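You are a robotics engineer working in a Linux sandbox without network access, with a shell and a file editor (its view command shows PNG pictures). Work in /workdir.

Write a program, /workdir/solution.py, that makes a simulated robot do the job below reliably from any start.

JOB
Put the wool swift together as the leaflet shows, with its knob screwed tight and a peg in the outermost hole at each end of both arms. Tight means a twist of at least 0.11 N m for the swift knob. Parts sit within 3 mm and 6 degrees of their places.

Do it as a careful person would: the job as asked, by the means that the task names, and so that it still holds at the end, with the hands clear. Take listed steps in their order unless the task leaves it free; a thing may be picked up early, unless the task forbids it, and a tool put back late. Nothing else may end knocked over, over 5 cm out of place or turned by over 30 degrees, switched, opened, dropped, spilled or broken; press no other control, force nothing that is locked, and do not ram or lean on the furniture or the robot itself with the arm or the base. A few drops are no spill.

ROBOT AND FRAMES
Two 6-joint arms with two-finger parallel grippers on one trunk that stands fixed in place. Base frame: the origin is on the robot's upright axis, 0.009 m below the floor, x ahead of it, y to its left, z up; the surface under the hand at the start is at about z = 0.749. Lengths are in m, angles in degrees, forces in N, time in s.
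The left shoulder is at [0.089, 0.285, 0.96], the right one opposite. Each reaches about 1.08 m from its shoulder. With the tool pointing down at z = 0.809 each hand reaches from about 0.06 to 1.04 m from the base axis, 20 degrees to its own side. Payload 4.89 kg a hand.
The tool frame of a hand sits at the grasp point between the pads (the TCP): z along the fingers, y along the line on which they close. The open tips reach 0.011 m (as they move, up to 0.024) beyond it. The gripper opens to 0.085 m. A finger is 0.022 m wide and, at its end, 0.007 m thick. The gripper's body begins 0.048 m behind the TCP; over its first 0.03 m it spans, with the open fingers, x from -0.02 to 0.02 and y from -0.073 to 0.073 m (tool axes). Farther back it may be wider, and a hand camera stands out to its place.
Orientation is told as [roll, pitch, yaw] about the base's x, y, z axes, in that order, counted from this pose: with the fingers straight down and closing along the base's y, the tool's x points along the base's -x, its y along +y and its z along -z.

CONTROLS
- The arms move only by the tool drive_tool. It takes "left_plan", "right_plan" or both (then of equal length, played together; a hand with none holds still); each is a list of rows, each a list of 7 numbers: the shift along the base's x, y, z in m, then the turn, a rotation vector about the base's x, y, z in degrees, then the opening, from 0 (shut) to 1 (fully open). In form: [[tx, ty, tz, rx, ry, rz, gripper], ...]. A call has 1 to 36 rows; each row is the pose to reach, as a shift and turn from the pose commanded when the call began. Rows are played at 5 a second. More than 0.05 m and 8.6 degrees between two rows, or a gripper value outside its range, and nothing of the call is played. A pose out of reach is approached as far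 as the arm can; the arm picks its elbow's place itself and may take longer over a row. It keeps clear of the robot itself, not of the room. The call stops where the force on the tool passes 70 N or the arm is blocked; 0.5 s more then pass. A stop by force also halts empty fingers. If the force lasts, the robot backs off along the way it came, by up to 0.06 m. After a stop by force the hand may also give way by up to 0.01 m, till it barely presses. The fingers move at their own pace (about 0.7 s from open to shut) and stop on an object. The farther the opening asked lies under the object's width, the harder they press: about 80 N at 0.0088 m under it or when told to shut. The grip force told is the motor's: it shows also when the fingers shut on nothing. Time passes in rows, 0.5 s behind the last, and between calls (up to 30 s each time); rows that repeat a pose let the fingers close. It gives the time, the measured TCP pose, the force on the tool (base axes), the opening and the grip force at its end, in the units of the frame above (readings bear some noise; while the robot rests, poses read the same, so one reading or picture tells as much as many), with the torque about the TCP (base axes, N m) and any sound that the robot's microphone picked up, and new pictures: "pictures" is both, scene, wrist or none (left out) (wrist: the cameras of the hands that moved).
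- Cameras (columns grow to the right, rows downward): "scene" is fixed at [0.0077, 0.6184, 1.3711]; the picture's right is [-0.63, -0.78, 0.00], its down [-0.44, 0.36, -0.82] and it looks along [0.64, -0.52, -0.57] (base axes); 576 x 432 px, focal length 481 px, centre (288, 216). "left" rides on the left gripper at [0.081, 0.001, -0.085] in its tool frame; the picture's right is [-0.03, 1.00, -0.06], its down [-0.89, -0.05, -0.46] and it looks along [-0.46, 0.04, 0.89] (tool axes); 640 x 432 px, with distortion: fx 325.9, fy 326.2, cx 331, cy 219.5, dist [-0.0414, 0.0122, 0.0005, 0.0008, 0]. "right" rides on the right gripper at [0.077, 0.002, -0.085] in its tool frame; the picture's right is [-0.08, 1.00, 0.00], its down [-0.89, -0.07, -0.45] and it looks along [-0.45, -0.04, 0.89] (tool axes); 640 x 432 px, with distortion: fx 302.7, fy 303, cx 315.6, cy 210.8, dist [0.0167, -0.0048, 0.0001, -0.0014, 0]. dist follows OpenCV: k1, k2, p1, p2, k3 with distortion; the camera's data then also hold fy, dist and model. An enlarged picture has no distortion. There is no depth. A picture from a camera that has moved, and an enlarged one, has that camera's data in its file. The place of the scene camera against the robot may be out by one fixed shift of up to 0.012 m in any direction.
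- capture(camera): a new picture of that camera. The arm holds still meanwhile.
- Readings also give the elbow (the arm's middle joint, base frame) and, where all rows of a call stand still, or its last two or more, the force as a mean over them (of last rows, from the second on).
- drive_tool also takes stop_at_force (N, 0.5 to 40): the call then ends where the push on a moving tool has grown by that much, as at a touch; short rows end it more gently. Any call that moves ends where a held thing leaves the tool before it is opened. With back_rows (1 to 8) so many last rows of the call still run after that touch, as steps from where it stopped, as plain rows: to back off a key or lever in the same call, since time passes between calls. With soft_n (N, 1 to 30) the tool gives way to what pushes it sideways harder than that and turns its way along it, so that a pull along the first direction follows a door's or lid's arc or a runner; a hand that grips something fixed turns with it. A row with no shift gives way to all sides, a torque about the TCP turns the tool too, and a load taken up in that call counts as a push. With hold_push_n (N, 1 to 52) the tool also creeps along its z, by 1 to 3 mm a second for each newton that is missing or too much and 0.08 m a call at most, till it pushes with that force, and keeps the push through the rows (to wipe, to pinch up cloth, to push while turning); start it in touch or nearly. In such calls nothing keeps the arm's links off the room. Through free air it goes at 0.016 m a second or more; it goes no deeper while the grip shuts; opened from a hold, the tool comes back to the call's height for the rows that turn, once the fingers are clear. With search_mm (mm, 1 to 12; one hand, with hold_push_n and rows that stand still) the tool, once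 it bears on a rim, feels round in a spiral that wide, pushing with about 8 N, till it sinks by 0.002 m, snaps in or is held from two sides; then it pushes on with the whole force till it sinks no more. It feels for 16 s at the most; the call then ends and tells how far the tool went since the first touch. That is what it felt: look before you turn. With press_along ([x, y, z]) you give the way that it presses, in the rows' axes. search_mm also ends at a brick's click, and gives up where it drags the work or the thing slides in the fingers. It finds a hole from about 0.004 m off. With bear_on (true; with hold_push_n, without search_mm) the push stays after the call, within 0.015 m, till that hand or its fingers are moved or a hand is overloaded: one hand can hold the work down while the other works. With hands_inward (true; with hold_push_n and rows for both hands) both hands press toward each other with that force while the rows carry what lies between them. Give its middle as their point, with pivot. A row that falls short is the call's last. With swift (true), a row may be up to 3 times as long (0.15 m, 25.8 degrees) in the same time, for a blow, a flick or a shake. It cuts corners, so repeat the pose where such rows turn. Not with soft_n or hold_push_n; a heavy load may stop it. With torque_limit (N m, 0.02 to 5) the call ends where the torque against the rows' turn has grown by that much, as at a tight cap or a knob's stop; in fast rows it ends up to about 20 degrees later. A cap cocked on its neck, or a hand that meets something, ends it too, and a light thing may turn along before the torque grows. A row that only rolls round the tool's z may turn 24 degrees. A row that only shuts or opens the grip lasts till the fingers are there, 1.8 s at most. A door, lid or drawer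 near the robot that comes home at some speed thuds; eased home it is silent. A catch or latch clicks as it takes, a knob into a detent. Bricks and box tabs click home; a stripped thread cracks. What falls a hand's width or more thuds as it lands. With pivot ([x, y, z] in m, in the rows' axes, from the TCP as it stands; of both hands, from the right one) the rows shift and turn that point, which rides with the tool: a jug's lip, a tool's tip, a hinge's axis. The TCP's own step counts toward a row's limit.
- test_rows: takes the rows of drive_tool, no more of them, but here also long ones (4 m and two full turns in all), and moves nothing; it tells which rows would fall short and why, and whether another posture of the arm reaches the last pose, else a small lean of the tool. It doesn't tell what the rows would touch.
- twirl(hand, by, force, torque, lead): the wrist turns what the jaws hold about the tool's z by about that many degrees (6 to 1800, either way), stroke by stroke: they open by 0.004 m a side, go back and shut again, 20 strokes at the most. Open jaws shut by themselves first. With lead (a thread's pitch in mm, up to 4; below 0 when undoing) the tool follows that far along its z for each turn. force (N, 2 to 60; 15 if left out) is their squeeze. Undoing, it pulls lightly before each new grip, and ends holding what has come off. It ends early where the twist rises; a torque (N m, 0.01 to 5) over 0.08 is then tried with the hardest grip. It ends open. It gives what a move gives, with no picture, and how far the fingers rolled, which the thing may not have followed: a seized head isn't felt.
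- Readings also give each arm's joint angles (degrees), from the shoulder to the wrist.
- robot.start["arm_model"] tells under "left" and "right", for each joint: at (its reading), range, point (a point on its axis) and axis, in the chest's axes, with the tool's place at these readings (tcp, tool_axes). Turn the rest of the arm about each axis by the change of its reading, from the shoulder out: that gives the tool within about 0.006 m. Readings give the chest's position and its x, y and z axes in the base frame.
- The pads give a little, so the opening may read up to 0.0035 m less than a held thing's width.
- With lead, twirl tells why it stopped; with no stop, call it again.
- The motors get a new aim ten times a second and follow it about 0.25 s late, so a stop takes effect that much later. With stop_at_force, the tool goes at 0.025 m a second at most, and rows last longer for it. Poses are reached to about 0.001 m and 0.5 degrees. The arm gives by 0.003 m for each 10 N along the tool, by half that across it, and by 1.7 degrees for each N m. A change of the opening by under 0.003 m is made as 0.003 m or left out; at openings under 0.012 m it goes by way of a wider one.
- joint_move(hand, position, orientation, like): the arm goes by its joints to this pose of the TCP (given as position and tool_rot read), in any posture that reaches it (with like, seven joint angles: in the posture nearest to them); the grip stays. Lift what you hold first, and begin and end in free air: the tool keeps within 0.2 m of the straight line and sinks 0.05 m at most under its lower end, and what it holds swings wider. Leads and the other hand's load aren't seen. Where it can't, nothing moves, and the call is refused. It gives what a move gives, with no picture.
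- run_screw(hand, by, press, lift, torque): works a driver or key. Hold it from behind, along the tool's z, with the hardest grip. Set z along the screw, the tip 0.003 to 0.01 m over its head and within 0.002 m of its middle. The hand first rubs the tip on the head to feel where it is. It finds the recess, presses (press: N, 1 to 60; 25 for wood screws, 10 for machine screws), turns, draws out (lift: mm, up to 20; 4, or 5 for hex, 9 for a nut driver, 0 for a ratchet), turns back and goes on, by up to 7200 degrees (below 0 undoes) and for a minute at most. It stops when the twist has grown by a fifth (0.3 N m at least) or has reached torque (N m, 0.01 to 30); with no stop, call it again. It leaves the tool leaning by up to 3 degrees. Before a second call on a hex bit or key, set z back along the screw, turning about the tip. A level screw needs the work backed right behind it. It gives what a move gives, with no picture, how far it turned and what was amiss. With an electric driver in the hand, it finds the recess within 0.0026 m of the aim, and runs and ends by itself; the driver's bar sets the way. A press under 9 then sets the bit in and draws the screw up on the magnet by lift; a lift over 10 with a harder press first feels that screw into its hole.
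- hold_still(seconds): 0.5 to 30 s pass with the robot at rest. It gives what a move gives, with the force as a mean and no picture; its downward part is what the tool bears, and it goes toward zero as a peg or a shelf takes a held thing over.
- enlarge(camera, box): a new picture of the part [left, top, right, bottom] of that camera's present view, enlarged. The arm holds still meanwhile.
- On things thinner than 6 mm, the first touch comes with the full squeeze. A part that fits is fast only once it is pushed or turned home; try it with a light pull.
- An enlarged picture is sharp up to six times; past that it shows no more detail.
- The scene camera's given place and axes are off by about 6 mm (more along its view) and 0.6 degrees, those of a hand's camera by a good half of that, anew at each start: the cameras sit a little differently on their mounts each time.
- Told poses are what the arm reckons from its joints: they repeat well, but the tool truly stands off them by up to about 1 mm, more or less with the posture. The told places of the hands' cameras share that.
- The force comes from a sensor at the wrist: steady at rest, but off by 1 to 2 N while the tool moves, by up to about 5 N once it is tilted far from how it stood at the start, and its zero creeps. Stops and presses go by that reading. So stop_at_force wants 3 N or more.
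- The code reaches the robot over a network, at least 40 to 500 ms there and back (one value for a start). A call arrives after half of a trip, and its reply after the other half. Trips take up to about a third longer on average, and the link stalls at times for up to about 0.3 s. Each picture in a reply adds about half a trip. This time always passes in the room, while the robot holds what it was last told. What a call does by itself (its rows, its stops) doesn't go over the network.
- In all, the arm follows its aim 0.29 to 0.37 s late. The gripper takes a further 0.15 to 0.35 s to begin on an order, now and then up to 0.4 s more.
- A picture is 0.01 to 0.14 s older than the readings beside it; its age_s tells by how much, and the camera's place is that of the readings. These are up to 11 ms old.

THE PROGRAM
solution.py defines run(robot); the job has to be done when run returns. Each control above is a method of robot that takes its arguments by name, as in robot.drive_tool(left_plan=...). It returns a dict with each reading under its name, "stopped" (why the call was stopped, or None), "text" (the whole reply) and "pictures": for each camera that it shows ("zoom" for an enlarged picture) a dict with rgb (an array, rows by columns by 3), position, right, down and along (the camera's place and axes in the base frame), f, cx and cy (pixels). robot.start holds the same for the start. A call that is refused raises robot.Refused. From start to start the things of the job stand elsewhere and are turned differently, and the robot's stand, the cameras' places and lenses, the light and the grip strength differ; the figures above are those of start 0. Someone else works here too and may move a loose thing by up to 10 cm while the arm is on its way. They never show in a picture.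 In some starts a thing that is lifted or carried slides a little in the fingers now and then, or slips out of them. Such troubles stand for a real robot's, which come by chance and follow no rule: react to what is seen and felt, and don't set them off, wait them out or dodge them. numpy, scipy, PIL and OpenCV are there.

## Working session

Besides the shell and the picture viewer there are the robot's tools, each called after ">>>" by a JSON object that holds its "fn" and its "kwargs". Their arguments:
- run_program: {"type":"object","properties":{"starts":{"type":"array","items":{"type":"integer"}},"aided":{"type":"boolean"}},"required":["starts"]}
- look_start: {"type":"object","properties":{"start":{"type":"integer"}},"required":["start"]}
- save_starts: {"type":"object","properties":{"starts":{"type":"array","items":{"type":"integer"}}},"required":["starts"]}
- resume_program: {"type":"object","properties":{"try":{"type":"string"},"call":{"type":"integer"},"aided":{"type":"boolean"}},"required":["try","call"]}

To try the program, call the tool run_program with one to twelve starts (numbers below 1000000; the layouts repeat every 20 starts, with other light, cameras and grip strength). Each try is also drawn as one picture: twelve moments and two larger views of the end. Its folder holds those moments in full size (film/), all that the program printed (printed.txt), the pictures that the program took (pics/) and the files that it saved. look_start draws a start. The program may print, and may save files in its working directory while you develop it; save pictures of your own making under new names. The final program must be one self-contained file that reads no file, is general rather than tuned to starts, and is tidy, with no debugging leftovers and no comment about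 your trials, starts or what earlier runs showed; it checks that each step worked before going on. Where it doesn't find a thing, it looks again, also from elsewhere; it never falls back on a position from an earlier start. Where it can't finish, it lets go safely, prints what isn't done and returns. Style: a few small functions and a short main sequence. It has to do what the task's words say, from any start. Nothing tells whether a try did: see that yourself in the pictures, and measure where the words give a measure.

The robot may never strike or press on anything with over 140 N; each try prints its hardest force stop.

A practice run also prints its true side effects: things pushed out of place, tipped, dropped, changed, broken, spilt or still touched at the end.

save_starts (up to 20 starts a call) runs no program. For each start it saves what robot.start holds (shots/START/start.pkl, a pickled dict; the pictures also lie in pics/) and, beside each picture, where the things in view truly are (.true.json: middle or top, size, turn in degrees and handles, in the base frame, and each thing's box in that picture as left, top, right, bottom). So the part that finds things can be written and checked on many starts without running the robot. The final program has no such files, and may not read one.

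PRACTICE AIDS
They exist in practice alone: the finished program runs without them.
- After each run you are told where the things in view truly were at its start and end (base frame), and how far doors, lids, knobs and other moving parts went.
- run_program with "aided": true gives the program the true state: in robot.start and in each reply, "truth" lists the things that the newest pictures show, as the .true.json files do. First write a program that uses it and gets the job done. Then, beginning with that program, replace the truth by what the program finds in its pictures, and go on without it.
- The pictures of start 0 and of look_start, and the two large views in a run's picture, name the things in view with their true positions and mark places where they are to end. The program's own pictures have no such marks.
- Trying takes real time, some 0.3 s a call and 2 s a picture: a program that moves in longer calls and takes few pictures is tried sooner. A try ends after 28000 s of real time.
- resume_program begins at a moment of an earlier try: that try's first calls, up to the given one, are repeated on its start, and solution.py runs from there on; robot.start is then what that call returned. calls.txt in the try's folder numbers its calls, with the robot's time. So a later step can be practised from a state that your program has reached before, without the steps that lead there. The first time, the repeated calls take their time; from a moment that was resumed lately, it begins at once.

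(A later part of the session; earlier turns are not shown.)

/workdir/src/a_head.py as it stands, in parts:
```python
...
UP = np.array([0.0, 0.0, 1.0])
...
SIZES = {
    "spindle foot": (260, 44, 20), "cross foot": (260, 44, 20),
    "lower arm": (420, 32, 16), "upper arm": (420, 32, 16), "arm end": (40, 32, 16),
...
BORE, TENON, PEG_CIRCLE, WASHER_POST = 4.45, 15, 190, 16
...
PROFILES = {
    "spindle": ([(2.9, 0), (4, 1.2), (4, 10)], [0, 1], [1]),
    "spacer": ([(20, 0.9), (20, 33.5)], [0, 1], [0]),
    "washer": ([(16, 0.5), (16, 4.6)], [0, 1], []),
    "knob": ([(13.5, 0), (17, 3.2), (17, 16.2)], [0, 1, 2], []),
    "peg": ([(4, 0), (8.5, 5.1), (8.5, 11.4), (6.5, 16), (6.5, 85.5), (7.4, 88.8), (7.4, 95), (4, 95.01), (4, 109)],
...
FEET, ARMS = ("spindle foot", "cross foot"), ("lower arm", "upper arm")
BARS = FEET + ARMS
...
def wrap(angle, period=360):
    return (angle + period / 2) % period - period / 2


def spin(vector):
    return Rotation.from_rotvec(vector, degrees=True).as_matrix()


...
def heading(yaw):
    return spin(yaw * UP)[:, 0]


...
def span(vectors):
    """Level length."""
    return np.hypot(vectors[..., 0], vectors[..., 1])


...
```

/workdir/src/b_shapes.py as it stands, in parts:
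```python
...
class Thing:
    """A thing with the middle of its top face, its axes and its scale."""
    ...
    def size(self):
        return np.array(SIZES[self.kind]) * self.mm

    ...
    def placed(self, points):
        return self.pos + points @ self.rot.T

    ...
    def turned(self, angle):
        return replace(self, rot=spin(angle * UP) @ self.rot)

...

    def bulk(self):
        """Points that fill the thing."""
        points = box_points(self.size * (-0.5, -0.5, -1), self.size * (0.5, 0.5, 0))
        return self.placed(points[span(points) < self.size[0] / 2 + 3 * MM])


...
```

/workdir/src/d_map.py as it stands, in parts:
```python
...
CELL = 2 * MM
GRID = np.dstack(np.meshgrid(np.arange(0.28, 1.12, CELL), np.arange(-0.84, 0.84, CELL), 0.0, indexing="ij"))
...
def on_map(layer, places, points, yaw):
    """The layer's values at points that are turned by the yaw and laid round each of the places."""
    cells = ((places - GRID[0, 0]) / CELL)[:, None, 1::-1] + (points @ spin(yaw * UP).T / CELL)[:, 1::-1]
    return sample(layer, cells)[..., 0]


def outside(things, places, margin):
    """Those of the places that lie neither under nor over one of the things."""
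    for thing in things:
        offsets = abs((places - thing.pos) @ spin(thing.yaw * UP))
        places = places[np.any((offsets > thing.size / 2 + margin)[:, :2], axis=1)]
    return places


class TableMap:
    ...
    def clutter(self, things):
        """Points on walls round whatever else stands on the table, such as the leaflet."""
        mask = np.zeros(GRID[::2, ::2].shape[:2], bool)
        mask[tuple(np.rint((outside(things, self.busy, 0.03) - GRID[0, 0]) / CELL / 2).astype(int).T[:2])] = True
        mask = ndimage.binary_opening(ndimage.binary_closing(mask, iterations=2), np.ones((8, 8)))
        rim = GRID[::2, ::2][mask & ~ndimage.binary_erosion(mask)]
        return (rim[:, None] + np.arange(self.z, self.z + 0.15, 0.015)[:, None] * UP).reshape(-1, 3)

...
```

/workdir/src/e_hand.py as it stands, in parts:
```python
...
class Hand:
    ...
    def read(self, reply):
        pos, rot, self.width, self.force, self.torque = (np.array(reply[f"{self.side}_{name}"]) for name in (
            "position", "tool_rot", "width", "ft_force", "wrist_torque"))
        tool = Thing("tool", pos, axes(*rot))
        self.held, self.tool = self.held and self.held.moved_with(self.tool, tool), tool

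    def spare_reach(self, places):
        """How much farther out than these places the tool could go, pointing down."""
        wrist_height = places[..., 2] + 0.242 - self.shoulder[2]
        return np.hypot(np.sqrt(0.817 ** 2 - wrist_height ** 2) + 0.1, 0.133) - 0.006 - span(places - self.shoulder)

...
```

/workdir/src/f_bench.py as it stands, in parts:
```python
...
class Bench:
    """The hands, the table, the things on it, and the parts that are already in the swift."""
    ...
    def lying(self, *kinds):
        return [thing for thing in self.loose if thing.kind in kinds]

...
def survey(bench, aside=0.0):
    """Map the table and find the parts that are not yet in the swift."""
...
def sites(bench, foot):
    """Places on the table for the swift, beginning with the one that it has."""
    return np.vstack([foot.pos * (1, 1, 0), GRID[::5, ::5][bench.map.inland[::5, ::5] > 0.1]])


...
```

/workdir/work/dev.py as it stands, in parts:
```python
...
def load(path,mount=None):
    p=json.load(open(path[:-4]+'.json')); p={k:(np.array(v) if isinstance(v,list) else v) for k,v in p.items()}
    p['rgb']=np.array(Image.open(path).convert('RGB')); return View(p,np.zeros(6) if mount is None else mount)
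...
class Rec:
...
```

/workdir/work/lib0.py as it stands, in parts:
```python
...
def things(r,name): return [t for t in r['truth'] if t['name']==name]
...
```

```bash
cd /workdir && cat src/f_bench.py src/z_debug.py work/dev.py work/t9.py work/show.py
```

```text
# ---------------------------------------------------------------- what lies where

class Bench:
    """The hands, the table, the things on it, and the parts that are already in the swift."""

    def __init__(self, robot):
        self.hands = [Hand(robot, "left"), Hand(robot, "right")]
        self.swift, self.loose = [], []
        self.level = self.scale = self.map = self.clutter = self.taken_from = None

    @property
    def spindle(self):
        return self.swift[0].beside("spindle", z=SIZES["spindle"][2])

    def lying(self, *kinds):
        return [thing for thing in self.loose if thing.kind in kinds]

    def forget(self, thing):
        self.loose = [other for other in self.loose if other is not thing]

    def shift_swift(self, before, after):
        self.swift = [part.moved_with(before, after) for part in self.swift]

    def find(self, kind, others):
        places = outside(self.swift + others, self.map.busy, 0.008)
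        reach = np.max([hand.spare_reach(places + self.level * UP) for hand in self.hands], 0)
        if not np.any(reach > -0.05):
            raise Trouble(f"no {kind} was seen")
        return self.map.find(kind, places[reach > -0.05], [self.scale] if self.scale else np.arange(0.88, 1.14, 0.015))


def overviews(hands, aside):
    """Pictures of the whole table."""
    views = []
    for hand in hands:
        hand.park()
    for hand in hands:
        for x, y, pitch in ((0.46, 0.45, 6), (0.46, 0.15, 6), (0.62, 0.15, 0),
                            (0.76, 0.15, -14), (0.76, 0.45, -14), (0.62, 0.45, 0)):
            hand.go(Thing("tool", np.array([x, y * hand.sign + aside, 1.14]), axes(0, pitch, 0)))
            views.append(hand.overview())
        hand.park()
    return views


def take_bearings(bench, views):
    """Calibrate both cameras, which also gives the table's height and the kit's scale."""
    bench.level = parts_level(views) - 0.01
    bench.map = TableMap(views, bench.level)
    arm = bench.find("upper arm", [])
    ends = [end for each in (arm, bench.find("upper arm", [arm])) for end in arm_ends(each)]
    seen = []
    for hand in bench.hands:
        seen.append(calibrate(hand, min(ends, key=lambda end: abs(hand.spare_reach(end.pos) - 0.3))))
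        hand.park()
    bench.level, bench.scale = np.mean([(end.bottom, end.scale) for end in seen], 0)


def survey(bench, aside=0.0):
    """Map the table and find the parts that are not yet in the swift."""
    views = overviews(bench.hands, aside)
    if not bench.scale:
        take_bearings(bench, views)
    bench.map, bench.loose = TableMap(views, bench.level), bench.lying("washer rest")
    wanted = (*STACK[len(bench.swift):], "peg block")
    for kind in sorted(wanted, key=(*ARMS, *FEET, "peg block", "washer", "spacer", "knob").index):
        bench.loose.append(bench.find(kind, bench.lying(*wanted)))
    if wanted.count("washer") == 2:
        one, other = (washer.pos for washer in bench.lying("washer"))
        rest = Thing("washer rest", (one + other) / 2, spin(bearing(one - other) * UP), bench.scale)
        bench.loose = bench.lying(*wanted) + [rest]
    bench.loose += [bench.lying("peg block")[0].beside("peg", x, SIZES["peg"][2]) for x in (-75, -25, 25, 75)]
    bench.clutter = bench.map.clutter(bench.swift + bench.loose)


def arm_ends(arm):
    return [arm.turned(angle).beside("arm end", PEG_CIRCLE) for angle in (0, 180)]


# ---------------------------------------------------------------- planning

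def aligned(seat, part):
    """The seat, turned as far towards the part's yaw as its symmetry allows."""
    turn = wrap(part.yaw - seat.yaw)
    return seat.turned(180 * round(turn / 180) if part.kind in BARS else turn)


def strain(hand, tool):
    """How awkward a pose is for the arm and its wrist."""
    spare, wrist = hand.spare_reach(tool.pos + 0.03 * UP), abs(wrap(tool.yaw - hand.easy_yaw(tool.pos)))
    return max(0, 2 - 200 * spare) ** 2 + max(0, wrist - 155) - spare + wrist / 300


def plan_grip(bench, part, seat=None):
    """The hand and the way round in which a part is best taken, and put on its seat."""
    others = [thing.bulk() for thing in bench.swift + bench.loose if thing is not part]
    obstacles = cKDTree(np.concatenate([bench.clutter, *others]))

    def cost(option):
        hand, way = option
        poses = [way, aligned(seat, way)] if seat else [way]
        gaps = obstacles.query(np.concatenate([gripper_bulk(pose) for pose in poses]), distance_upper_bound=0.02)[0]
        return np.sum(np.clip(1 - gaps / 0.02, 0, 1) ** 3) + sum(strain(hand, grip_pose(pose)) for pose in poses)
    turns = (0, 180) if part.kind in BARS else (30, 150, 210, 330) if part.kind == "peg" else range(0, 360, 15)
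    return min(product(bench.hands, map(part.turned, turns)), key=cost)


def room_map(*point_sets):
    """How far each cell of the table is from the nearest of the points."""
    points = np.concatenate(point_sets)[:, :2]
    return np.minimum(cKDTree(points).query(GRID[..., :2], distance_upper_bound=0.15)[0], 0.15)


def kept_free(bench, things):
    """Points that fill the things, and the gripper as it will take those that are parts."""
    grips = [gripper_bulk(plan_grip(bench, thing)[1]) for thing in things if thing.kind in (*STACK, "peg")]
    return np.concatenate([bench.clutter, *grips, *(thing.bulk() for thing in things)])


def squeeze(room, places, bar, yaw, margin):
    """For each place, a cost that grows as a bar laid there lacks room round it."""
    axis = np.linspace(-1, 1, 15)[:, None] * (bar.size[0] / 2 - 0.008, 0, 0)
    return (np.maximum(bar.size[1] / 2 + margin - on_map(room, places, axis, yaw).min(1), 0) / 0.01) ** 2


def stretch(hand, places, margin):
    return (np.maximum(margin - hand.spare_reach(places), 0) / 0.015) ** 2


def peg_stretch(bench, places, yaw):
    """For each place of the swift, with an arm at this yaw, how hard it is to bring pegs to its holes."""
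    block = bench.lying("peg block")[0]
    hand = max(bench.hands, key=lambda each: each.spare_reach(block.pos))
    holes = [PEG_CIRCLE * block.mm * heading(yaw + angle) + (bench.level + 0.2) * UP for angle in range(0, 360, 90)]
    return np.max([stretch(hand, places + hole, 0.03) for hole in holes], 0)


def sites(bench, foot):
    """Places on the table for the swift, beginning with the one that it has."""
    return np.vstack([foot.pos * (1, 1, 0), GRID[::5, ::5][bench.map.inland[::5, ::5] > 0.1]])


def choose_site(bench, foot):
    """A pose for the spindle foot in reach of both hands, with room for the swift and for taking its parts."""
    others = [thing for thing in bench.loose if thing is not foot]
    lying = kept_free(bench, [thing for thing in others if thing.kind not in FEET])
    late = kept_free(bench, bench.lying("washer", "knob", "peg"))
    low = np.minimum(room_map(lying[lying[:, 2] < bench.level + 0.035]), bench.map.inland)
    first = np.minimum(low, room_map(*(thing.bulk() for thing in others if thing.kind in FEET)) - 0.015)
    high = room_map(late[abs(late[:, 2] - bench.level - 0.07) < 0.02])
    places, arm = sites(bench, foot), replace(foot, kind="lower arm")
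    fixed = sum(stretch(hand, places + (bench.level + 0.15) * UP, 0.06) for hand in bench.hands)
    fixed += span(places - foot.pos) + squeeze(high, places, replace(foot, kind="knob"), 0, 0.08)
    turns = np.arange(-90, 90, 5)
    costs = np.array([fixed + 0.4 + abs(turn) / 500 + squeeze(first, places, foot, yaw, 0.02)
                      + squeeze(low, places, foot, yaw + 90, 0.02) + np.minimum(peg_stretch(bench, places, yaw + 45), 0.5)
                      + sum(squeeze(high, places, arm, yaw + angle, 0.03) for angle in (45, 135))
                      for turn, yaw in zip(turns, foot.yaw + turns)])
    costs[turns == 0, 0] -= 0.4
    turn, place = np.unravel_index(np.argmin(costs), costs.shape)
    bench.cost = costs.min()
    return replace(foot.turned(turns[turn]), pos=places[place] + foot.pos[2] * UP)


def choose_peg_site(bench):
    """The shortest free, straight shift of the swift that brings all four holes within reach."""
    foot, arm = bench.swift[0], bench.swift[4]
    points = kept_free(bench, bench.loose)
    low = np.minimum(room_map(points[points[:, 2] < bench.level + 0.035]), bench.map.inland)
    high = room_map(points[abs(points[:, 2] - bench.level - 0.07) < 0.02])
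    places = sites(bench, foot)
    costs = peg_stretch(bench, places, arm.yaw) + span(places - foot.pos)
    for share, angle in product(np.linspace(0.125, 1, 8), (0, 90)):
        passing, margin = places[0] + share * (places - places[0]), 0.01 + 0.015 * (share == 1)
        costs += squeeze(low, passing, foot, foot.yaw + angle, 0.01) + squeeze(high, passing, arm, arm.yaw + angle, margin)
    costs[0] -= 1
    bench.cost = costs.min()
    return places[np.argmin(costs)] - places[0]



# ================================================================ development only
import pickle, time, traceback
np.set_printoptions(precision=4, suppress=True, linewidth=200)
_log = open("log.txt", "w"); _rec = {"fits": [], "surveys": []}
def log(*a): print(*a, file=_log, flush=True)
def _meta(v): return ({k: x for k, x in v.picture.items() if k != "rgb"}, v.mount.copy(), len(v.rgb))
def _t(t): return (t.kind, t.pos.copy(), t.rot.copy(), t.size.copy())
_fit = fit
def fit(thing, views, **kw):
    t, q = _fit(thing, views, **kw)
    log("  FIT %d %s n=%d q=%.2f" % (len(_rec["fits"]), thing.kind, len(views), q), t.pos, "d", np.round(thing.local(t.pos) * 1000, 1),
        "r", np.round(Rotation.from_matrix(thing.rot.T @ t.rot).as_rotvec(degrees=True), 1), "size", np.round(t.size * 1000, 1))
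    _rec["fits"].append((_t(thing), [_meta(v) for v in views], kw, _t(t), q, traceback.extract_stack()[-2].name))
    return t, q
_drive = Hand.drive
def _logged_drive(self, rows, **kw):
    try: return _drive(self, rows, **kw)
    finally:
        r = self.reply
        log("%4d %6.1f %s n=%d" % (self.robot.calls, r["time_s"], self.side[0], len(rows)), self.tool.pos, r[self.side + "_tool_rot"], "w%.1f" % (self.width * 1000), "F", self.force, "Tz", self.torque[2],
            {k: v for k, v in kw.items() if k != "pivot"} or "", (r["stopped"] or "")[:110])
Hand.drive = _logged_drive
_read = Hand.read
def _kept_read(self, reply): self.reply = reply; _read(self, reply)
Hand.read = _kept_read
_map_init = TableMap.__init__
def _kept_map(self, views, z): _rec["surveys"].append(([_meta(v) for v in views], z)); _map_init(self, views, z)
TableMap.__init__ = _kept_map
_calibrate = calibrate
def calibrate(hand, hole):
    p = _calibrate(hand, hole); log("CAL", hand.side, hand.mount, p); return p
class _Counted:
    def __init__(self, robot): self.r, self.calls, self.start, self.Refused = robot, 0, robot.start, robot.Refused
    def __getattr__(self, name):
        def call(**kw):
            self.calls += 1
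            return getattr(self.r, name)(**kw)
        return call
_run = run
def run(robot):
    t0 = time.time(); robot = _Counted(robot)
    try: _run(robot)
    finally:
        pickle.dump(_rec, open("rec.pkl", "wb")); print("calls", robot.calls, "real %.0f s" % (time.time() - t0), "cpu %.0f" % time.process_time())
import json,glob,os,sys,pickle,time
from PIL import Image
for f in sorted(glob.glob('/workdir/src/[a-y]_*.py')): exec(compile(open(f).read(),f,'exec'))
np.set_printoptions(precision=4,suppress=True,linewidth=160)
def load(path,mount=None):
    p=json.load(open(path[:-4]+'.json')); p={k:(np.array(v) if isinstance(v,list) else v) for k,v in p.items()}
    p['rgb']=np.array(Image.open(path).convert('RGB')); return View(p,np.zeros(6) if mount is None else mount)
def overlay(view,*things,gain=1):
    im=np.clip(255*(view.rgb/255.)**(1/gain),0,255).astype(np.uint8).copy()
    for t,c in zip(things,[(255,255,0),(255,0,255),(0,255,255)]):
        for p in outline(t,view)[0]: cv2.circle(im,tuple(int(round(x*8)) for x in p),9,c,-1,cv2.LINE_AA,3)
    return im
def sheet(ims,name,cols=3,w=640):
    ims=[cv2.resize(i,(w,w*435//640),interpolation=cv2.INTER_AREA) for i in ims]
    while len(ims)%cols: ims.append(ims[0]*0)
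    Image.fromarray(np.vstack([np.hstack(ims[i:i+cols]) for i in range(0,len(ims),cols)])).save('/workdir/work/'+name+'.png')
class Rec:
    def __init__(s,run):
        s.run=glob.glob('/workdir/runs/'+run)[0] if not run.startswith('/') else run
        s.r=pickle.load(open(s.run+'/rec.pkl','rb')); s.idx={}
        for f in sorted(glob.glob(s.run+'/pics/*.json')):
            if f.endswith('true.json'): continue
            j=json.load(open(f)); s.idx[s.key(j)]=f[:-5]+'.png'
    def key(s,j): return tuple(np.round([*j['position'],*j['along'],j['cx'],j['cy'],j.get('age_s',0)],4))
    def view(s,m):
        v=load(s.idx[s.key(m[0])],m[1].copy()); v.rgb=v.rgb[:m[2]]; return v
    def fit(s,i):
        g,vs,kw,t,q,who=s.r['fits'][i]; return Thing(*g),[s.view(m) for m in vs],kw,Thing(*t),q
    def survey(s,i=-1):
        vs,z=s.r['surveys'][i]; return [s.view(m) for m in vs],z
def label(im,t): cv2.putText(im,t,(8,30),0,0.9,(0,255,255),2); return im
exec(open('/workdir/work/dev.py').read())
class FR: start=pickle.load(open('/workdir/shots/0/start.pkl','rb'))
def draw(b,extra,scale=0.55):
    m=b.map; im=np.dstack([m.layers['wood']*120,(m.inland>0)*40,m.inland*0]).astype(np.uint8).copy(); im[m.inland==0]=0
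    for c in np.round((b.clutter-GRID[0,0])/CELL).astype(int): im[c[0]:c[0]+2,c[1]:c[1]+2]=200
    for h in b.hands: im[abs(h.spare_reach(GRID+(b.level+0.18)*UP))<0.002]=(90,90,160)
    for ts,col in [(b.loose,(255,255,0))]+extra:
      for t in ts:
        c=t.placed(np.array([[-1,-1,0],[1,-1,0],[1,1,0],[-1,1,0]])*t.size/2); c=((c-GRID[0,0])/CELL)[:,1::-1]
        cv2.polylines(im,[np.round(c).astype(np.int32)],True,col,2)
    return cv2.resize(im[::-1,::-1],None,fx=scale,fy=scale,interpolation=cv2.INTER_AREA)
def one(run):
    global overviews
    R=Rec(run); vs,z=R.survey(); r=R.r['fits']; b=Bench(FR); b.level=z
    b.scale=max((f for f in r if f[0][0]=='upper arm'),key=lambda f:f[4])[3][3][1]/0.032
    overviews=lambda *a:vs; t0=time.time(); survey(b); t1=time.time()
    p=max((f for f in r if f[0][0]=='spindle foot'),key=lambda f:f[4])[3][1]
    foot=min(b.lying(*FEET),key=lambda t:span(t.pos-p)); site=choose_site(b,foot); c1=b.cost; t2=time.time()
    sw=[site,site.turned(90),site,site,replace(site,kind='lower arm').turned(45),replace(site,kind='lower arm').turned(135)]
    hs=''.join(plan_grip(b,t,replace(site,kind=t.kind).raised(0.08))[0].side[0] for t in b.loose if t.kind in (*STACK,'peg'))
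    sp=min(max(h.spare_reach(grip_pose(t).pos) for h in b.hands) for t in b.loose if t.kind in PROFILES)
    al=b.loose; b.swift=sw; b.loose=b.lying('peg','peg block','washer rest'); d=choose_peg_site(b); b.loose=al
    print(run[-2:],'cost %.2f move %.0f turn %.0f'%(c1,span(site.pos-foot.pos)*1000,wrap(site.yaw-foot.yaw)),'second %.2f %.0f'%(b.cost,span(d)*1000),hs,'spare %.3f'%sp,'t %.1f %.1f %.1f'%(t1-t0,t2-t1,time.time()-t2),flush=True)
    return draw(b,[([replace(t,pos=t.pos+d) for t in sw],(255,0,255)),(sw,(0,255,255))])
if __name__=='__main__':
    from multiprocessing import Pool
    cv2.setNumThreads(1)
    with Pool(2) as p: ims=p.map(one,sorted(glob.glob('/workdir/runs/01[456]_*')),1)
    Image.fromarray(np.vstack([np.hstack(ims[i:i+4]) for i in range(0,20,4)])).save('work/o.png')
exec(open('/workdir/work/dev.py').read())
ims=[]; cols=int(os.environ.get('C',4)); w=int(os.environ.get('W',480))
for a in sys.argv[1:]:
    if '_' in a: R=Rec(a); continue
    g,vs,kw,t,q=R.fit(int(a))
    if os.environ.get('REFIT'): t,q=fit(g,vs,**kw)
    ims+=[label(overlay(v,*([] if os.environ.get('RAW') else [t]),gain=1.4),'%s %s %.2f'%(a,t.kind,q)) for v in vs]
sheet(ims,'o',cols,w)
```

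View /workdir/work/o.png

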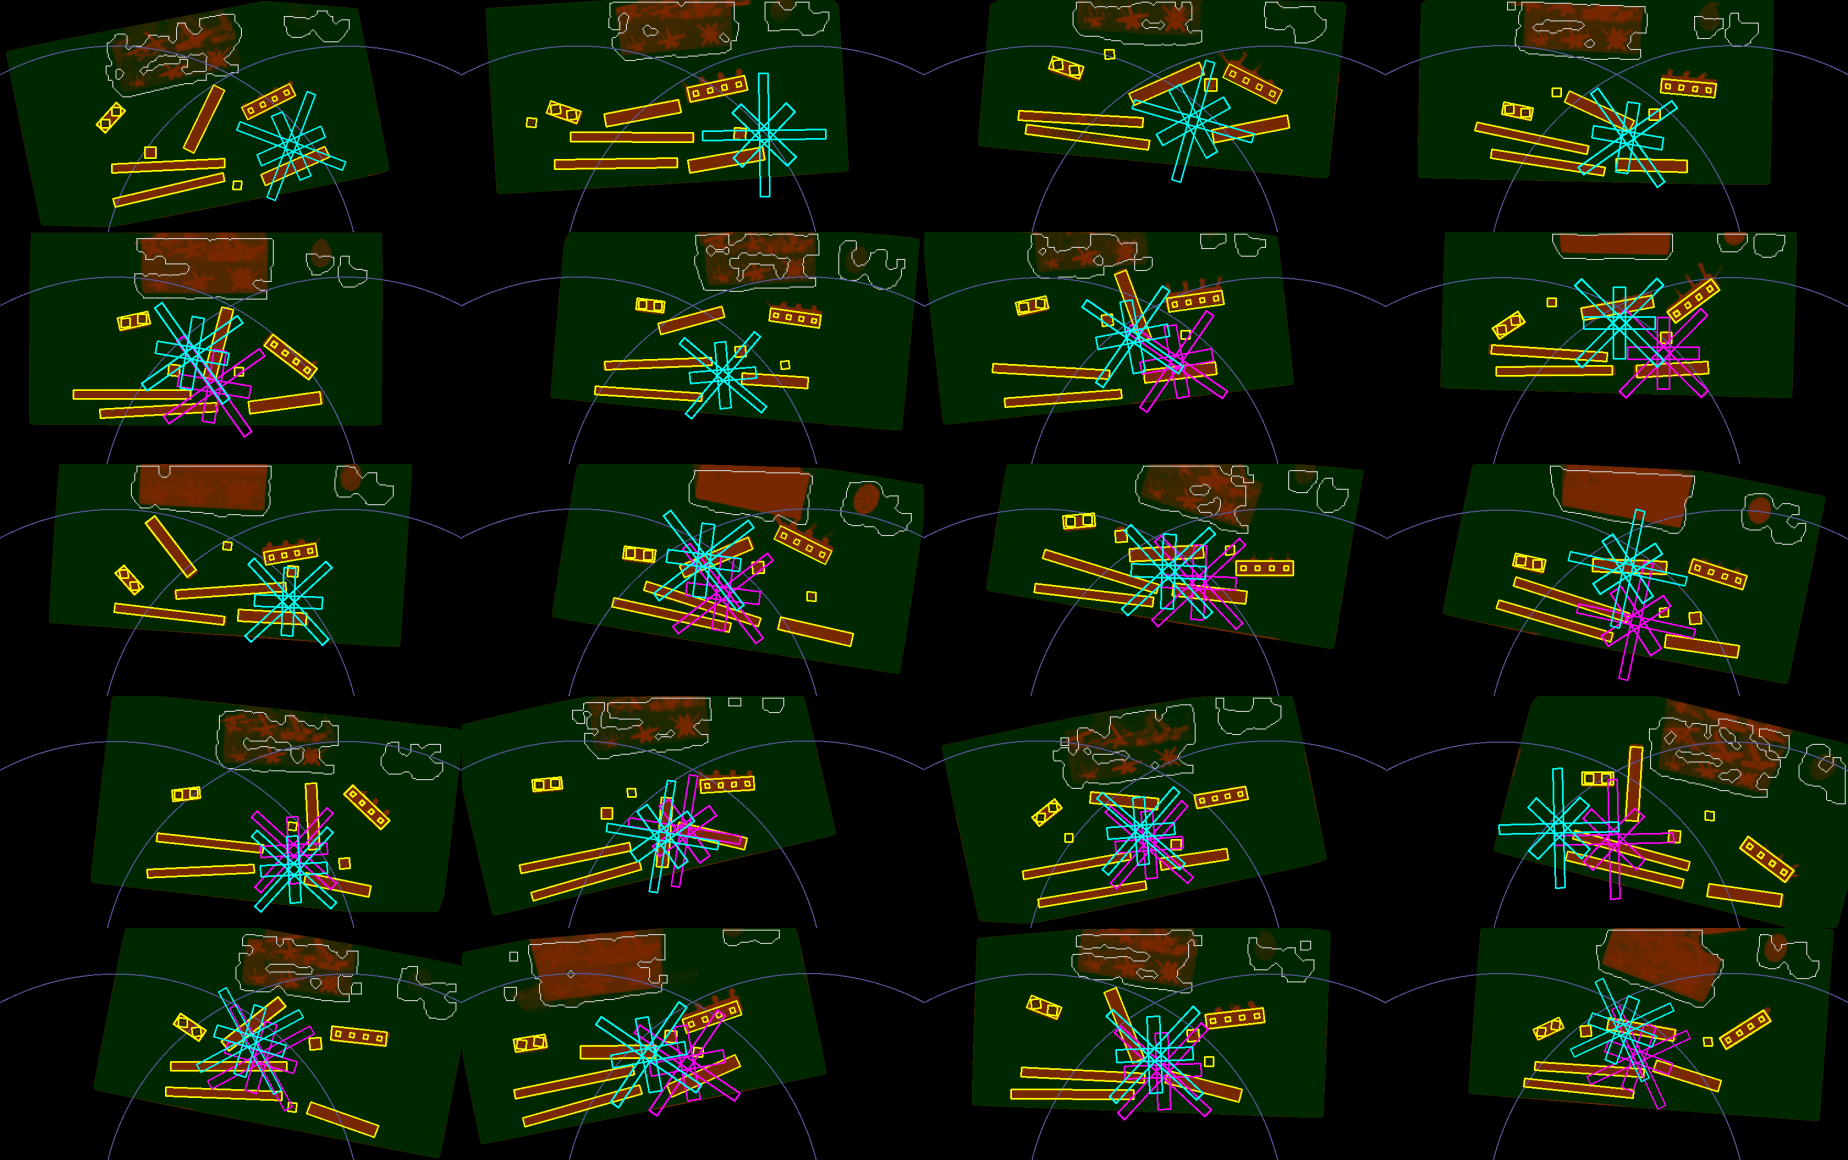

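View /workdir/start0/pics/000_scene.png

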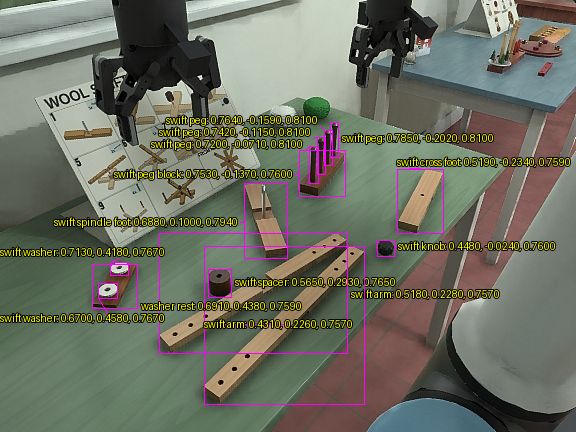

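```bash
cd /workdir && ls runs | head -50; cat runs/006_start0/printed.txt | tail -40; ls runs/006_start0; cat shots/0/*scene*.true.json | head -c 5000
```

```text
002_start0
003_start0
004_start0
005_start0
006_start0
007_start0
008_start0
009_start0
010_start0
011_start0
011_start1
011_start2
011_start3
011_start4
011_start5
012_start0
012_start1
012_start2
012_start3
012_start4
012_start5
012_start6
012_start7
012_start8
012_start9
013_start10
013_start11
013_start12
013_start13
013_start14
013_start15
013_start16
013_start17
013_start18
013_start19
014_start0
015_start21
015_start22
015_start23
015_start24
015_start25
015_start26
015_start27
015_start28
015_start29
015_start30
016_start31
016_start32
016_start33
016_start34
over left t 85.8 p [0.6866 0.1007 0.8846] rot [0.1, 0.0, 0.0] F [ 0.6 -0.3 -0.2] T [ 0.03  0.09 -0.01] w 0.0384 g 79.9 stop 
entered left t 87.8 p [0.6863 0.0997 0.8758] rot [0.1, 0.0, 0.0] F [ 0.6 -0.2  0.6] T [0.02 0.1  0.02] w 0.0384 g 80.2 stop 
down to 0.8105 left t 93.4 p [0.6855 0.0998 0.8107] rot [0.1, 0.0, 0.0] F [ 0.5 -0.6  1.4] T [0.08 0.05 0.02] w 0.0384 g 79.7 stop stopped in row 24 (left hand): the force on the tool changed by as muc
open left t 95.4 p [0.6855 0.0997 0.8107] rot [0.1, 0.0, 0.0] F [ 0.3 -0.7  0.2] T [0.09 0.05 0.02] w 0.052 g 0.0 stop 
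at grasp left t 107.4 p [0.6697 0.4585 0.7874] rot [-0.1, 0.1, -42.8] F [1.  0.  0.1] T [0.01 0.14 0.02] w 0.052 g 0.1 stop 
closed left t 109.8 p [0.6697 0.4585 0.7875] rot [-0.1, 0.1, -42.8] F [1.1 0.3 0.7] T [-0.03  0.15  0.01] w 0.0312 g 80.1 stop 
lifted left t 112.0 p [0.6701 0.4582 0.8276] rot [-0.1, 0.1, -42.8] F [ 0.7 -0.6 -0.2] T [0.08 0.1  0.  ] w 0.0312 g 79.8 stop 
{'name': 'swift spindle foot', 'centre': [0.685, 0.1, 0.794], 'size': [0.255, 0.043, 0.09], 'yaw': 10.0, 'tilt': 0, 'foot_top_z': [0.749, 0.839]} [{'name': 'swift spacer', 'centre': [0.685, 0.1, 0.785], 'size': [0.039, 0.037, 0.033], 'yaw': -64.0, 'tilt': 0, 'foot_top_z': [0.768, 0.802]}]
over left t 119.5 p [0.6847 0.0992 0.8665] rot [0.1, 0.0, -0.1] F [0.1 0.  0.3] T [0.01 0.01 0.02] w 0.0312 g 79.9 stop 
entered left t 121.8 p [0.685  0.1002 0.8557] rot [0.0, 0.0, -0.1] F [ 0.7 -0.4  0.2] T [0.05 0.09 0.03] w 0.0312 g 80.3 stop 
down to 0.8260 left t 125.0 p [0.6849 0.0999 0.8257] rot [0.0, 0.0, -0.1] F [ 0.8 -0.8  0.7] T [0.11 0.14 0.03] w 0.0312 g 79.6 stop stopped in row 12 (left hand): the force on the tool changed by as muc
open left t 127.0 p [0.6849 0.0999 0.8257] rot [0.0, 0.0, -0.1] F [ 1.  -0.6  0.8] T [0.08 0.17 0.03] w 0.0448 g 0.1 stop 
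at grasp left t 137.7 p [0.5201 0.1865 0.776 ] rot [0.0, -0.1, -87.0] F [ 0.7 -0.2  0.4] T [0.03 0.11 0.01] w 0.0536 g 0.1 stop 
closed left t 140.1 p [0.5201 0.1864 0.7762] rot [0.0, -0.1, -87.0] F [-0.6 -1.1  2.4] T [0.34 0.09 0.09] w 0.0312 g 79.6 stop 
lifted left t 142.2 p [0.5196 0.1863 0.8158] rot [0.0, -0.2, -87.0] F [ 0.6 -0.5 -1.5] T [0.04 0.09 0.  ] w 0.0312 g 79.2 stop 
{'name': 'swift spindle foot', 'centre': [0.686, 0.1, 0.794], 'size': [0.255, 0.043, 0.09], 'yaw': 10.0, 'tilt': 0, 'foot_top_z': [0.749, 0.839]} [{'name': 'swift washer', 'centre': [0.686, 0.101, 0.804], 'size': [0.031, 0.03, 0.005], 'yaw': 90.0, 'tilt': 0, 'foot_top_z': [0.802, 0.807]}, {'name': 'swift washer', 'centre': [0.713, 0.418, 0.767], 'size': [0.031, 0.03, 0.005], 'yaw': -151.0, 'tilt': 0, 'foot_top_z': [0.764, 0.769]}] [{'name': 'swift arm', 'centre': [0.517, 0.228, 0.796], 'size': [0.411, 0.031, 0.016], 'yaw': -87.0, 'tilt': 0, 'foot_top_z': [0.788, 0.804]}, {'name': 'swift arm', 'centre': [0.431, 0.226, 0.757], 'size': [0.411, 0.031, 0.016], 'yaw': -77.0, 'tilt': 180, 'foot_top_z': [0.749, 0.764]}]
over left t 149.5 p [0.7201 0.0762 0.87  ] rot [-0.1, 0.0, -34.9] F [ 0.4 -0.1 -0.5] T [-0.01  0.01  0.02] w 0.0312 g 80.4 stop 
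entered left t 151.7 p [0.7203 0.0758 0.8595] rot [-0.1, 0.0, -34.9] F [ 0.8 -0.9 -0.7] T [0.1  0.07 0.02] w 0.0312 g 79.7 stop 
down to 0.8340 left t 154.8 p [0.7208 0.0756 0.8338] rot [-0.1, 0.2, -35.0] F [ 0.7 -0.8  0.8] T [ 0.12  0.14 -0.01] w 0.0312 g 79.5 stop stopped in row 11 (left hand): the force on the tool changed by as muc
open left t 156.7 p [0.7208 0.0756 0.8338] rot [-0.1, 0.2, -35.0] F [ 0.9 -0.9  0.1] T [0.12 0.12 0.  ] w 0.0456 g 0.1 stop 
at grasp left t 166.9 p [0.4401 0.1849 0.7758] rot [0.1, -0.2, -77.0] F [ 1.  -0.7  0.6] T [0.09 0.15 0.03] w 0.0536 g 0.1 stop 
closed left t 169.4 p [0.4401 0.1849 0.776 ] rot [0.1, -0.2, -77.0] F [ 0.6 -0.4  0.8] T [-0.07  0.08 -0.01] w 0.0312 g 80.1 stop 
lifted left t 171.8 p [0.44   0.1847 0.8151] rot [0.0, -0.2, -77.0] F [ 0.8 -0.2 -1.3] T [ 0.01  0.09 -0.01] w 0.0312 g 79.6 stop 
{'name': 'swift spindle foot', 'centre': [0.686, 0.1, 0.794], 'size': [0.255, 0.043, 0.09], 'yaw': 10.0, 'tilt': 0, 'foot_top_z': [0.749, 0.839]} [{'name': 'swift washer', 'centre': [0.686, 0.101, 0.804], 'size': [0.031, 0.03, 0.005], 'yaw': 90.0, 'tilt': 0, 'foot_top_z': [0.802, 0.807]}, {'name': 'swift washer', 'centre': [0.713, 0.418, 0.767], 'size': [0.031, 0.03, 0.005], 'yaw': -151.0, 'tilt': 0, 'foot_top_z': [0.764, 0.769]}] [{'name': 'swift arm', 'centre': [0.687, 0.1, 0.814], 'size': [0.411, 0.031, 0.016], 'yaw': -35.0, 'tilt': 0, 'foot_top_z': [0.806, 0.822]}, {'name': 'swift arm', 'centre': [0.43, 0.226, 0.796], 'size': [0.411, 0.031, 0.016], 'yaw': -77.0, 'tilt': 180, 'foot_top_z': [0.788, 0.804]}]
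over left t 181.0 p [0.71   0.1343 0.8622] rot [0.1, 0.1, 55.2] F [ 1.   0.  -0.2] T [0.04 0.1  0.03] w 0.0312 g 79.8 stop 
entered left t 183.3 p [0.7105 0.1347 0.8526] rot [0.1, 0.1, 55.2] F [ 0.9  0.2 -1.3] T [-0.01  0.13  0.02] w 0.0312 g 79.5 stop 
down to 0.8340 left t 185.9 p [0.7099 0.1348 0.8333] rot [0.0, 0.2, 55.3] F [ 0.8 -0.6  1.3] T [0.06 0.11 0.03] w 0.0312 g 79.8 stop stopped in row 9 (left hand): the force on the tool changed by as much
open left t 188.1 p [0.7099 0.1348 0.8333] rot [0.0, 0.2, 55.3] F [ 0.8 -0.4  0.9] T [0.07 0.11 0.03] w 0.0456 g 0.2 stop 
at grasp left t 199.2 p [0.7133 0.4178 0.7872] rot [-0.4, 0.2, -43.2] F [0.1 0.3 1.3] T [-0.03  0.01  0.02] w 0.0524 g 0.1 stop 
closed left t 201.7 p [0.7135 0.4177 0.7874] rot [-0.4, 0.0, -43.2] F [ 1.  -0.5  0.5] T [0.08 0.16 0.02] w 0.0296 g 79.7 stop 
lifted left t 203.9 p [0.7132 0.4175 0.827 ] rot [-0.4, 0.0, -43.2] F [ 0.9 -0.8  0.4] T [ 0.12  0.13 -0.02] w 0.0296 g 80.1 stop 
{'name': 'swift spindle foot', 'centre': [0.686, 0.1, 0.794], 'size': [0.255, 0.043, 0.09], 'yaw': 10.0, 'tilt': 0, 'foot_top_z': [0.749, 0.839]} [{'name': 'swift arm', 'centre': [0.686, 0.101, 0.814], 'size': [0.411, 0.031, 0.016], 'yaw': -35.0, 'tilt': 0, 'foot_top_z': [0.806, 0.822]}, {'name': 'swift arm', 'centre': [0.686, 0.101, 0.814], 'size': [0.411, 0.031, 0.016], 'yaw': 55.0, 'tilt': 180, 'foot_top_z': [0.806, 0.822]}]
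over left t 213.2 p [0.6868 0.1002 0.8657] rot [-0.1, 0.3, 10.4] F [ 0.5 -0.4  0. ] T [0.05 0.06 0.02] w 0.0296 g 80.3 stop 
entered left t 215.3 p [0.686  0.0994 0.856 ] rot [-0.1, 0.3, 10.4] F [ 0.1 -0.1  0.2] T [0.02 0.03 0.01] w 0.0296 g 79.8 stop 
down to 0.8470 left t 217.2 p [0.6864 0.0993 0.8463] rot [-0.1, 0.3, 10.4] F [ 0.9 -0.3  1.1] T [0.08 0.14 0.02] w 0.0296 g 79.6 stop stopped in row 6 (left hand): the force on the tool changed by as much
open left t 219.2 p [0.6864 0.0993 0.8464] rot [-0.1, 0.3, 10.4] F [ 1.3 -0.6  0.2] T [0.09 0.16 0.02] w 0.0444 g 0.1 stop 
at grasp right t 233.9 p [ 0.4482 -0.0241  0.7778] rot [0.0, 0.0, 0.3] F [-0.4  0.1  0.5] T [ 0.01 -0.06  0.03] w 0.0545 g 0.1 stop 
closed right t 236.3 p [ 0.4482 -0.0241  0.778 ] rot [0.1, 0.0, 0.2] F [0.  0.2 0.7] T [-0.01  0.    0.02] w 0.03 g 79.5 stop 
lifted right t 238.4 p [ 0.4487 -0.0238  0.8177] rot [0.1, 0.0, 0.2] F [-0.1  0.2 -0.7] T [-0.02 -0.01 -0.01] w 0.03 g 79.5 stop 
{'name': 'swift spindle foot', 'centre': [0.686, 0.1, 0.794], 'size': [0.255, 0.043, 0.09], 'yaw': 10.0, 'tilt': 0, 'foot_top_z': [0.749, 0.839]} [{'name': 'swift washer', 'centre': [0.686, 0.101, 0.804], 'size': [0.031, 0.03, 0.005], 'yaw': 90.0, 'tilt': 0, 'foot_top_z': [0.802, 0.807]}, {'name': 'swift washer', 'centre': [0.713, 0.418, 0.767], 'size': [0.031, 0.03, 0.005], 'yaw': -151.0, 'tilt': 0, 'foot_top_z': [0.764, 0.769]}]
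calls.txt
film
film.png
pics
printed.txt
solution.pycat: 'shots/0/*scene*.true.json': No such file or directory
```

```bash
cd /workdir && python - <<'E'
import re
p='src/b_shapes.py'; s=open(p).read()
s=s.replace('''    def bulk(self):
''','''    def distance(self, points):
        """How far the points are from the thing, seen from above."""
        offsets = abs((points - self.pos) @ spin(self.yaw * UP))
        if self.kind in PROFILES:
            return span(offsets) - self.size[0] / 2
        return span(np.maximum(offsets - self.size / 2, 0))

    def bulk(self):
''')
open(p,'w').write(s)
p='src/d_map.py'; s=open(p).read()
s=s.replace('''        offsets = abs((places - thing.pos) @ spin(thing.yaw * UP))
        places = places[np.any((offsets > thing.size / 2 + margin)[:, :2], axis=1)]
''','''        places = places[thing.distance(places) > margin]
''')
open(p,'w').write(s)
p='src/f_bench.py'; s=open(p).read()
s=s[:s.index('def room_map(')]+'''def lack(room):
    """A cost that rises steeply as the room to spare runs out."""
    return np.exp(np.minimum(1 - room / 0.006, 30))


def room_map(bench, margins):
    """How far each cell is from the clutter, and from the things of the given kinds less their margins."""
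    room = np.minimum(cKDTree(bench.clutter[:, :2]).query(GRID[..., :2], distance_upper_bound=0.2)[0], 0.2)
    return np.min([room, *(thing.distance(GRID) - margins[thing.kind] for thing in bench.lying(*margins))], 0)


def crowding(room, places, bar, *turns):
    """For each place, the lack of room round bars like this one that are turned and laid there."""
    axis = np.linspace(-0.5, 0.5, 25)[:, None] * (bar.size[0] - bar.size[1] / 2, 0, 0)
    return sum(lack(on_map(room, places, axis, bar.yaw + turn).min(1) - bar.size[1] / 2) for turn in turns)


class Ground:
    """The room that the things on the table leave for the swift. Its first site is the one that it has."""

    def __init__(self, bench, foot):
        self.bench, self.foot, self.arm = bench, foot, replace(foot, kind="lower arm").turned(45)
        self.sites = np.vstack([foot.pos, GRID[::4, ::4][bench.map.inland[::4, ::4] > 0.07] + foot.pos[2] * UP])
        self.low = room_map(bench, dict.fromkeys((*ARMS, "spacer", "washer rest", "peg block"), 0) | {"knob": 0.01})
        self.high = room_map(bench, {"washer": 0.035, "knob": 0.035, "peg": 0.008})
        self.tall = room_map(bench, {"peg": 0.03})

    def for_arms(self, turn, places):
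        return crowding(self.high, places, self.arm, turn, turn + 90)

    def for_pegs(self, turn):
        """How ill each site suits for setting the pegs and for leaving the swift."""
        block = self.bench.lying("peg block")[0]
        hand = max(self.bench.hands, key=lambda each: each.spare_reach(block.pos))
        holes = [PEG_CIRCLE * block.mm * heading(self.arm.yaw + turn + angle) for angle in range(0, 360, 90)]
        return (sum(lack(hand.spare_reach(self.sites + hole + 0.2 * UP) - 0.01) for hole in holes)
                + crowding(self.tall, self.sites, self.arm, turn, turn + 90)
                + crowding(self.bench.map.inland + 0.01, self.sites, self.foot, turn, turn + 90))

    def first_site(self):
        """A pose for the spindle foot in reach of both hands, with room to stack the parts on it."""
        beside = [self.low, *(other.distance(GRID) - 0.008 for other in self.bench.lying("cross foot"))]
        fixed = sum(lack(hand.spare_reach(self.sites + 0.15 * UP) - 0.03) for hand in self.bench.hands)
        fixed += lack(on_map(self.tall, self.sites, UP[None], 0)[:, 0] - 0.08) + span(self.sites - self.foot.pos)
        turns = np.arange(-90, 90, 5)
        arms = np.array([self.for_arms(turn, self.sites) for turn in turns])
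        costs = fixed + np.minimum(arms + [self.for_pegs(turn) for turn in turns], arms.min(0) + 0.5)
        costs += [crowding(np.min(beside, 0), self.sites, self.foot, turn) + abs(turn) / 500
                  + crowding(self.low, self.sites, self.foot, turn + 90) for turn in turns]
        costs[turns == 0, 0] -= 0.4
        turn, site = np.unravel_index(np.argmin(costs), costs.shape)
        self.bench.cost = costs.min()
        return replace(self.foot.turned(turns[turn]), pos=self.sites[site])

    def arms_turn(self):
        """How far to turn the arms from their place for now, to clear the things that lie about."""
        return min(range(-45, 45, 5), key=lambda turn: self.for_arms(turn, self.sites[:1])[0] + abs(turn) ** 0.5 / 15)

    def last_site(self, turn):
        """The nearest site with a free way to it where the arms can be turned back and given their pegs."""
        costs = self.for_pegs(0) + span(self.sites - self.foot.pos)
        for share in np.linspace(0.1, 1, 10):
            passing = self.foot.pos + share * (self.sites - self.foot.pos)
            costs += (crowding(self.low, passing, self.foot, 0, 90) + self.for_arms(turn, passing)
                      + self.for_arms(share * turn, self.sites)) / 3
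        costs[0] -= 0.5
        self.bench.cost = costs.min()
        return replace(self.foot, pos=self.sites[np.argmin(costs)])

'''
open(p,'w').write(s)
E
cat > work/t10.py <<'E'
# cache the 20 layouts
exec(open('/workdir/work/dev.py').read())
class FR: start=pickle.load(open('/workdir/shots/0/start.pkl','rb'))
def one(run):
    global overviews
    R=Rec(run); vs,z=R.survey(); r=R.r['fits']; b=Bench(FR); b.level=z
    b.scale=max((f for f in r if f[0][0]=='upper arm'),key=lambda f:f[4])[3][3][1]/0.032
    overviews=lambda *a:vs; survey(b)
    p=max((f for f in r if f[0][0]=='spindle foot'),key=lambda f:f[4])[3][1]
    f=sorted(b.lying(*FEET),key=lambda t:span(t.pos-p)); f[0].kind,f[1].kind=FEET
    return dict(level=z,scale=b.scale,loose=[(t.kind,t.pos,t.rot,t.scale) for t in b.loose],clutter=b.clutter,inland=b.map.inland)
if __name__=='__main__':
    from multiprocessing import Pool
    cv2.setNumThreads(1)
    with Pool(2) as p: L=p.map(one,sorted(glob.glob('/workdir/runs/01[456]_*')),1)
    pickle.dump(L,open('work/layouts.pkl','wb'))
E
cat > work/t11.py <<'E'
exec(open('/workdir/work/dev.py').read())
class FR: start=pickle.load(open('/workdir/shots/0/start.pkl','rb'))
class M: pass
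L=pickle.load(open('work/layouts.pkl','rb'))
def draw(b,extra,scale=0.55):
    m=b.map; im=np.dstack([m.inland*0,(m.inland>0)*40,m.inland*0]).astype(np.uint8).copy()
    for c in np.round((b.clutter-GRID[0,0])/CELL).astype(int): im[c[0]:c[0]+2,c[1]:c[1]+2]=200
    for h in b.hands: im[abs(h.spare_reach(GRID+(b.level+0.18)*UP))<0.002]=(90,90,160)
    for ts,col in [(b.loose,(255,255,0))]+extra:
      for t in ts:
        c=t.placed(np.array([[-1,-1,0],[1,-1,0],[1,1,0],[-1,1,0]])*t.size/2); c=((c-GRID[0,0])/CELL)[:,1::-1]
        cv2.polylines(im,[np.round(c).astype(np.int32)],True,(255,80,0) if t.kind in('knob','spindle foot') and col==(255,255,0) else col,2)
    return cv2.resize(im[::-1,::-1],None,fx=scale,fy=scale,interpolation=cv2.INTER_AREA)
def gap(A,B): return min([t.distance(a.bulk()).min() for a in A for t in B]+[1])*1000
def mixed(i):
    """layout i%20 with the small parts and feet thrown about"""
    l=L[i%20]; things=[Thing(*t) for t in l['loose']]
    if i<20: return things
    rng=np.random.default_rng(i)
    for _ in range(3):
      for k,t in enumerate(things):
        if t.kind not in (*BARS,'spacer','knob'): continue
        for _ in range(30):
            t0=Thing(*l['loose'][k]); n=replace(t0.turned(rng.uniform(-1,1)*(90 if t.kind=='spindle foot' else 15)),pos=t0.pos+rng.uniform(-1,1,3)*(1,1,0)*(0.05 if t.kind in BARS else 0.13))
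            c=np.round((n.bulk()-GRID[0,0])/CELL).astype(int).clip(0,(419,839,0))
            if gap([n],[o for o in things if o is not t])>20 and l['inland'][c[:,0],c[:,1]].min()>0.02 and cKDTree(l['clutter'][:,:2]).query(n.bulk()[:,:2])[0].min()>0.01 and span(n.pos)<0.93: things[k]=n; break
    return things
def one(i):
    l=L[i%20]; b=Bench(FR); b.level,b.scale,b.clutter=l['level'],l['scale'],l['clutter']; b.map=M(); b.map.inland=l['inland']; b.loose=al=mixed(i)
    t0=time.time(); foot=b.lying('spindle foot')[0]; site=Ground(b,foot).first_site(); c1=b.cost; t1=time.time()
    g=Ground(b,site); turn=g.arms_turn(); sw=[site,site.turned(90),g.arm.turned(turn),g.arm.turned(turn+90)]
    gf=gap(sw[:2],[t for t in al if t.kind not in FEET]); gc=gap(sw[:1],b.lying('cross foot')); ga=gap(sw[2:],b.lying('peg')); gk=gap(sw[2:],b.lying('knob','washer'))
    b.loose=b.lying('peg','peg block','washer rest'); last=Ground(b,site).last_site(turn); b.loose=al; arm=replace(last,kind='lower arm')
    print(i,'cost %.2f move %.0f turn %.0f arms %d'%(c1,span(site.pos-foot.pos)*1000,wrap(site.yaw-foot.yaw),turn),'gaps feet %.0f cross %.0f pegs %.0f knob %.0f'%(gf,gc,ga,gk),'second %.2f %.0f'%(b.cost,span(last.pos-site.pos)*1000),'t %.1f'%(t1-t0),flush=True)
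    return draw(b,[([last,last.turned(90),arm.turned(45),arm.turned(135)],(255,0,255)),(sw,(0,255,255))])
if __name__=='__main__':
    from multiprocessing import Pool
    cv2.setNumThreads(1)
    with Pool(2) as p: ims=p.map(one,eval(sys.argv[1]),1)[:20]
    while len(ims)%4: ims.append(ims[0]*0)
    Image.fromarray(np.vstack([np.hstack(ims[i:i+4]) for i in range(0,len(ims),4)])).save('work/o.png')
E
export OMP_NUM_THREADS=1; python -V; time python work/t10.py; time python work/t11.py 'range(20)' | sort -n
```

```text
Python 3.13.15
0 cost 0.75 move 323 turn -40 arms 0 gaps feet 28 cross 29 pegs 52 knob 92 second 0.06 0 t 1.7
1 cost 6.95 move 504 turn 85 arms 0 gaps feet 50 cross 11 pegs 90 knob 535 second 0.48 142 t 1.7
2 cost 0.29 move 169 turn 5 arms 0 gaps feet 37 cross 35 pegs 61 knob 174 second -0.44 0 t 1.6
3 cost 0.39 move 274 turn 10 arms 0 gaps feet 30 cross 37 pegs 57 knob 276 second -0.35 0 t 1.7
4 cost 1.37 move 74 turn 15 arms -15 gaps feet 11 cross 149 pegs 80 knob 54 second 4.06 132 t 1.7
5 cost 0.60 move 236 turn 85 arms 0 gaps feet 19 cross 31 pegs 82 knob 125 second -0.48 0 t 1.6
6 cost 0.73 move 140 turn -20 arms 10 gaps feet 33 cross 33 pegs 31 knob 115 second 23.68 162 t 1.8
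7 cost 0.60 move 70 turn 5 arms -10 gaps feet 33 cross 130 pegs 107 knob 63 second 8.23 126 t 1.4
8 cost 9.07 move 519 turn 45 arms 10 gaps feet 5 cross 6 pegs 32 knob 128 second 0.59 216 t 1.6
9 cost 0.67 move 54 turn 5 arms -40 gaps feet 28 cross 300 pegs 100 knob 82 second 0.14 132 t 1.8
10 cost 2.03 move 61 turn -5 arms -5 gaps feet 7 cross 25 pegs 133 knob 45 second 1.57 111 t 1.6
11 cost 1.28 move 90 turn 10 arms -45 gaps feet 14 cross 154 pegs 25 knob 48 second 0.14 68 t 1.8
12 cost 0.79 move 270 turn 5 arms 0 gaps feet 41 cross 45 pegs 206 knob 81 second 0.09 80 t 1.5
13 cost 0.41 move 0 turn 0 arms 30 gaps feet 25 cross 22 pegs 67 knob 66 second 18.69 96 t 1.6
14 cost 0.69 move 200 turn 60 arms 0 gaps feet 12 cross 23 pegs 118 knob 104 second -0.49 0 t 1.6
15 cost 0.71 move 66 turn 15 arms 40 gaps feet 28 cross 275 pegs 250 knob 60 second 0.18 152 t 1.7
16 cost 2.23 move 33 turn 5 arms 30 gaps feet 8 cross 331 pegs 166 knob 45 second 0.17 136 t 1.6
17 cost 1.50 move 507 turn 60 arms -5 gaps feet 67 cross 33 pegs 21 knob 66 second 0.18 102 t 1.8
18 cost 0.84 move 103 turn -80 arms -40 gaps feet 23 cross 108 pegs 60 knob 97 second 0.35 121 t 1.6
19 cost 0.72 move 89 turn -35 arms 25 gaps feet 30 cross 59 pegs 237 knob 77 second 0.14 129 t 1.8
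real	0m47.991s
user	1m29.588s
sys	0m3.482s

real	0m31.264s
user	0m58.672s
sys	0m0.544s
```

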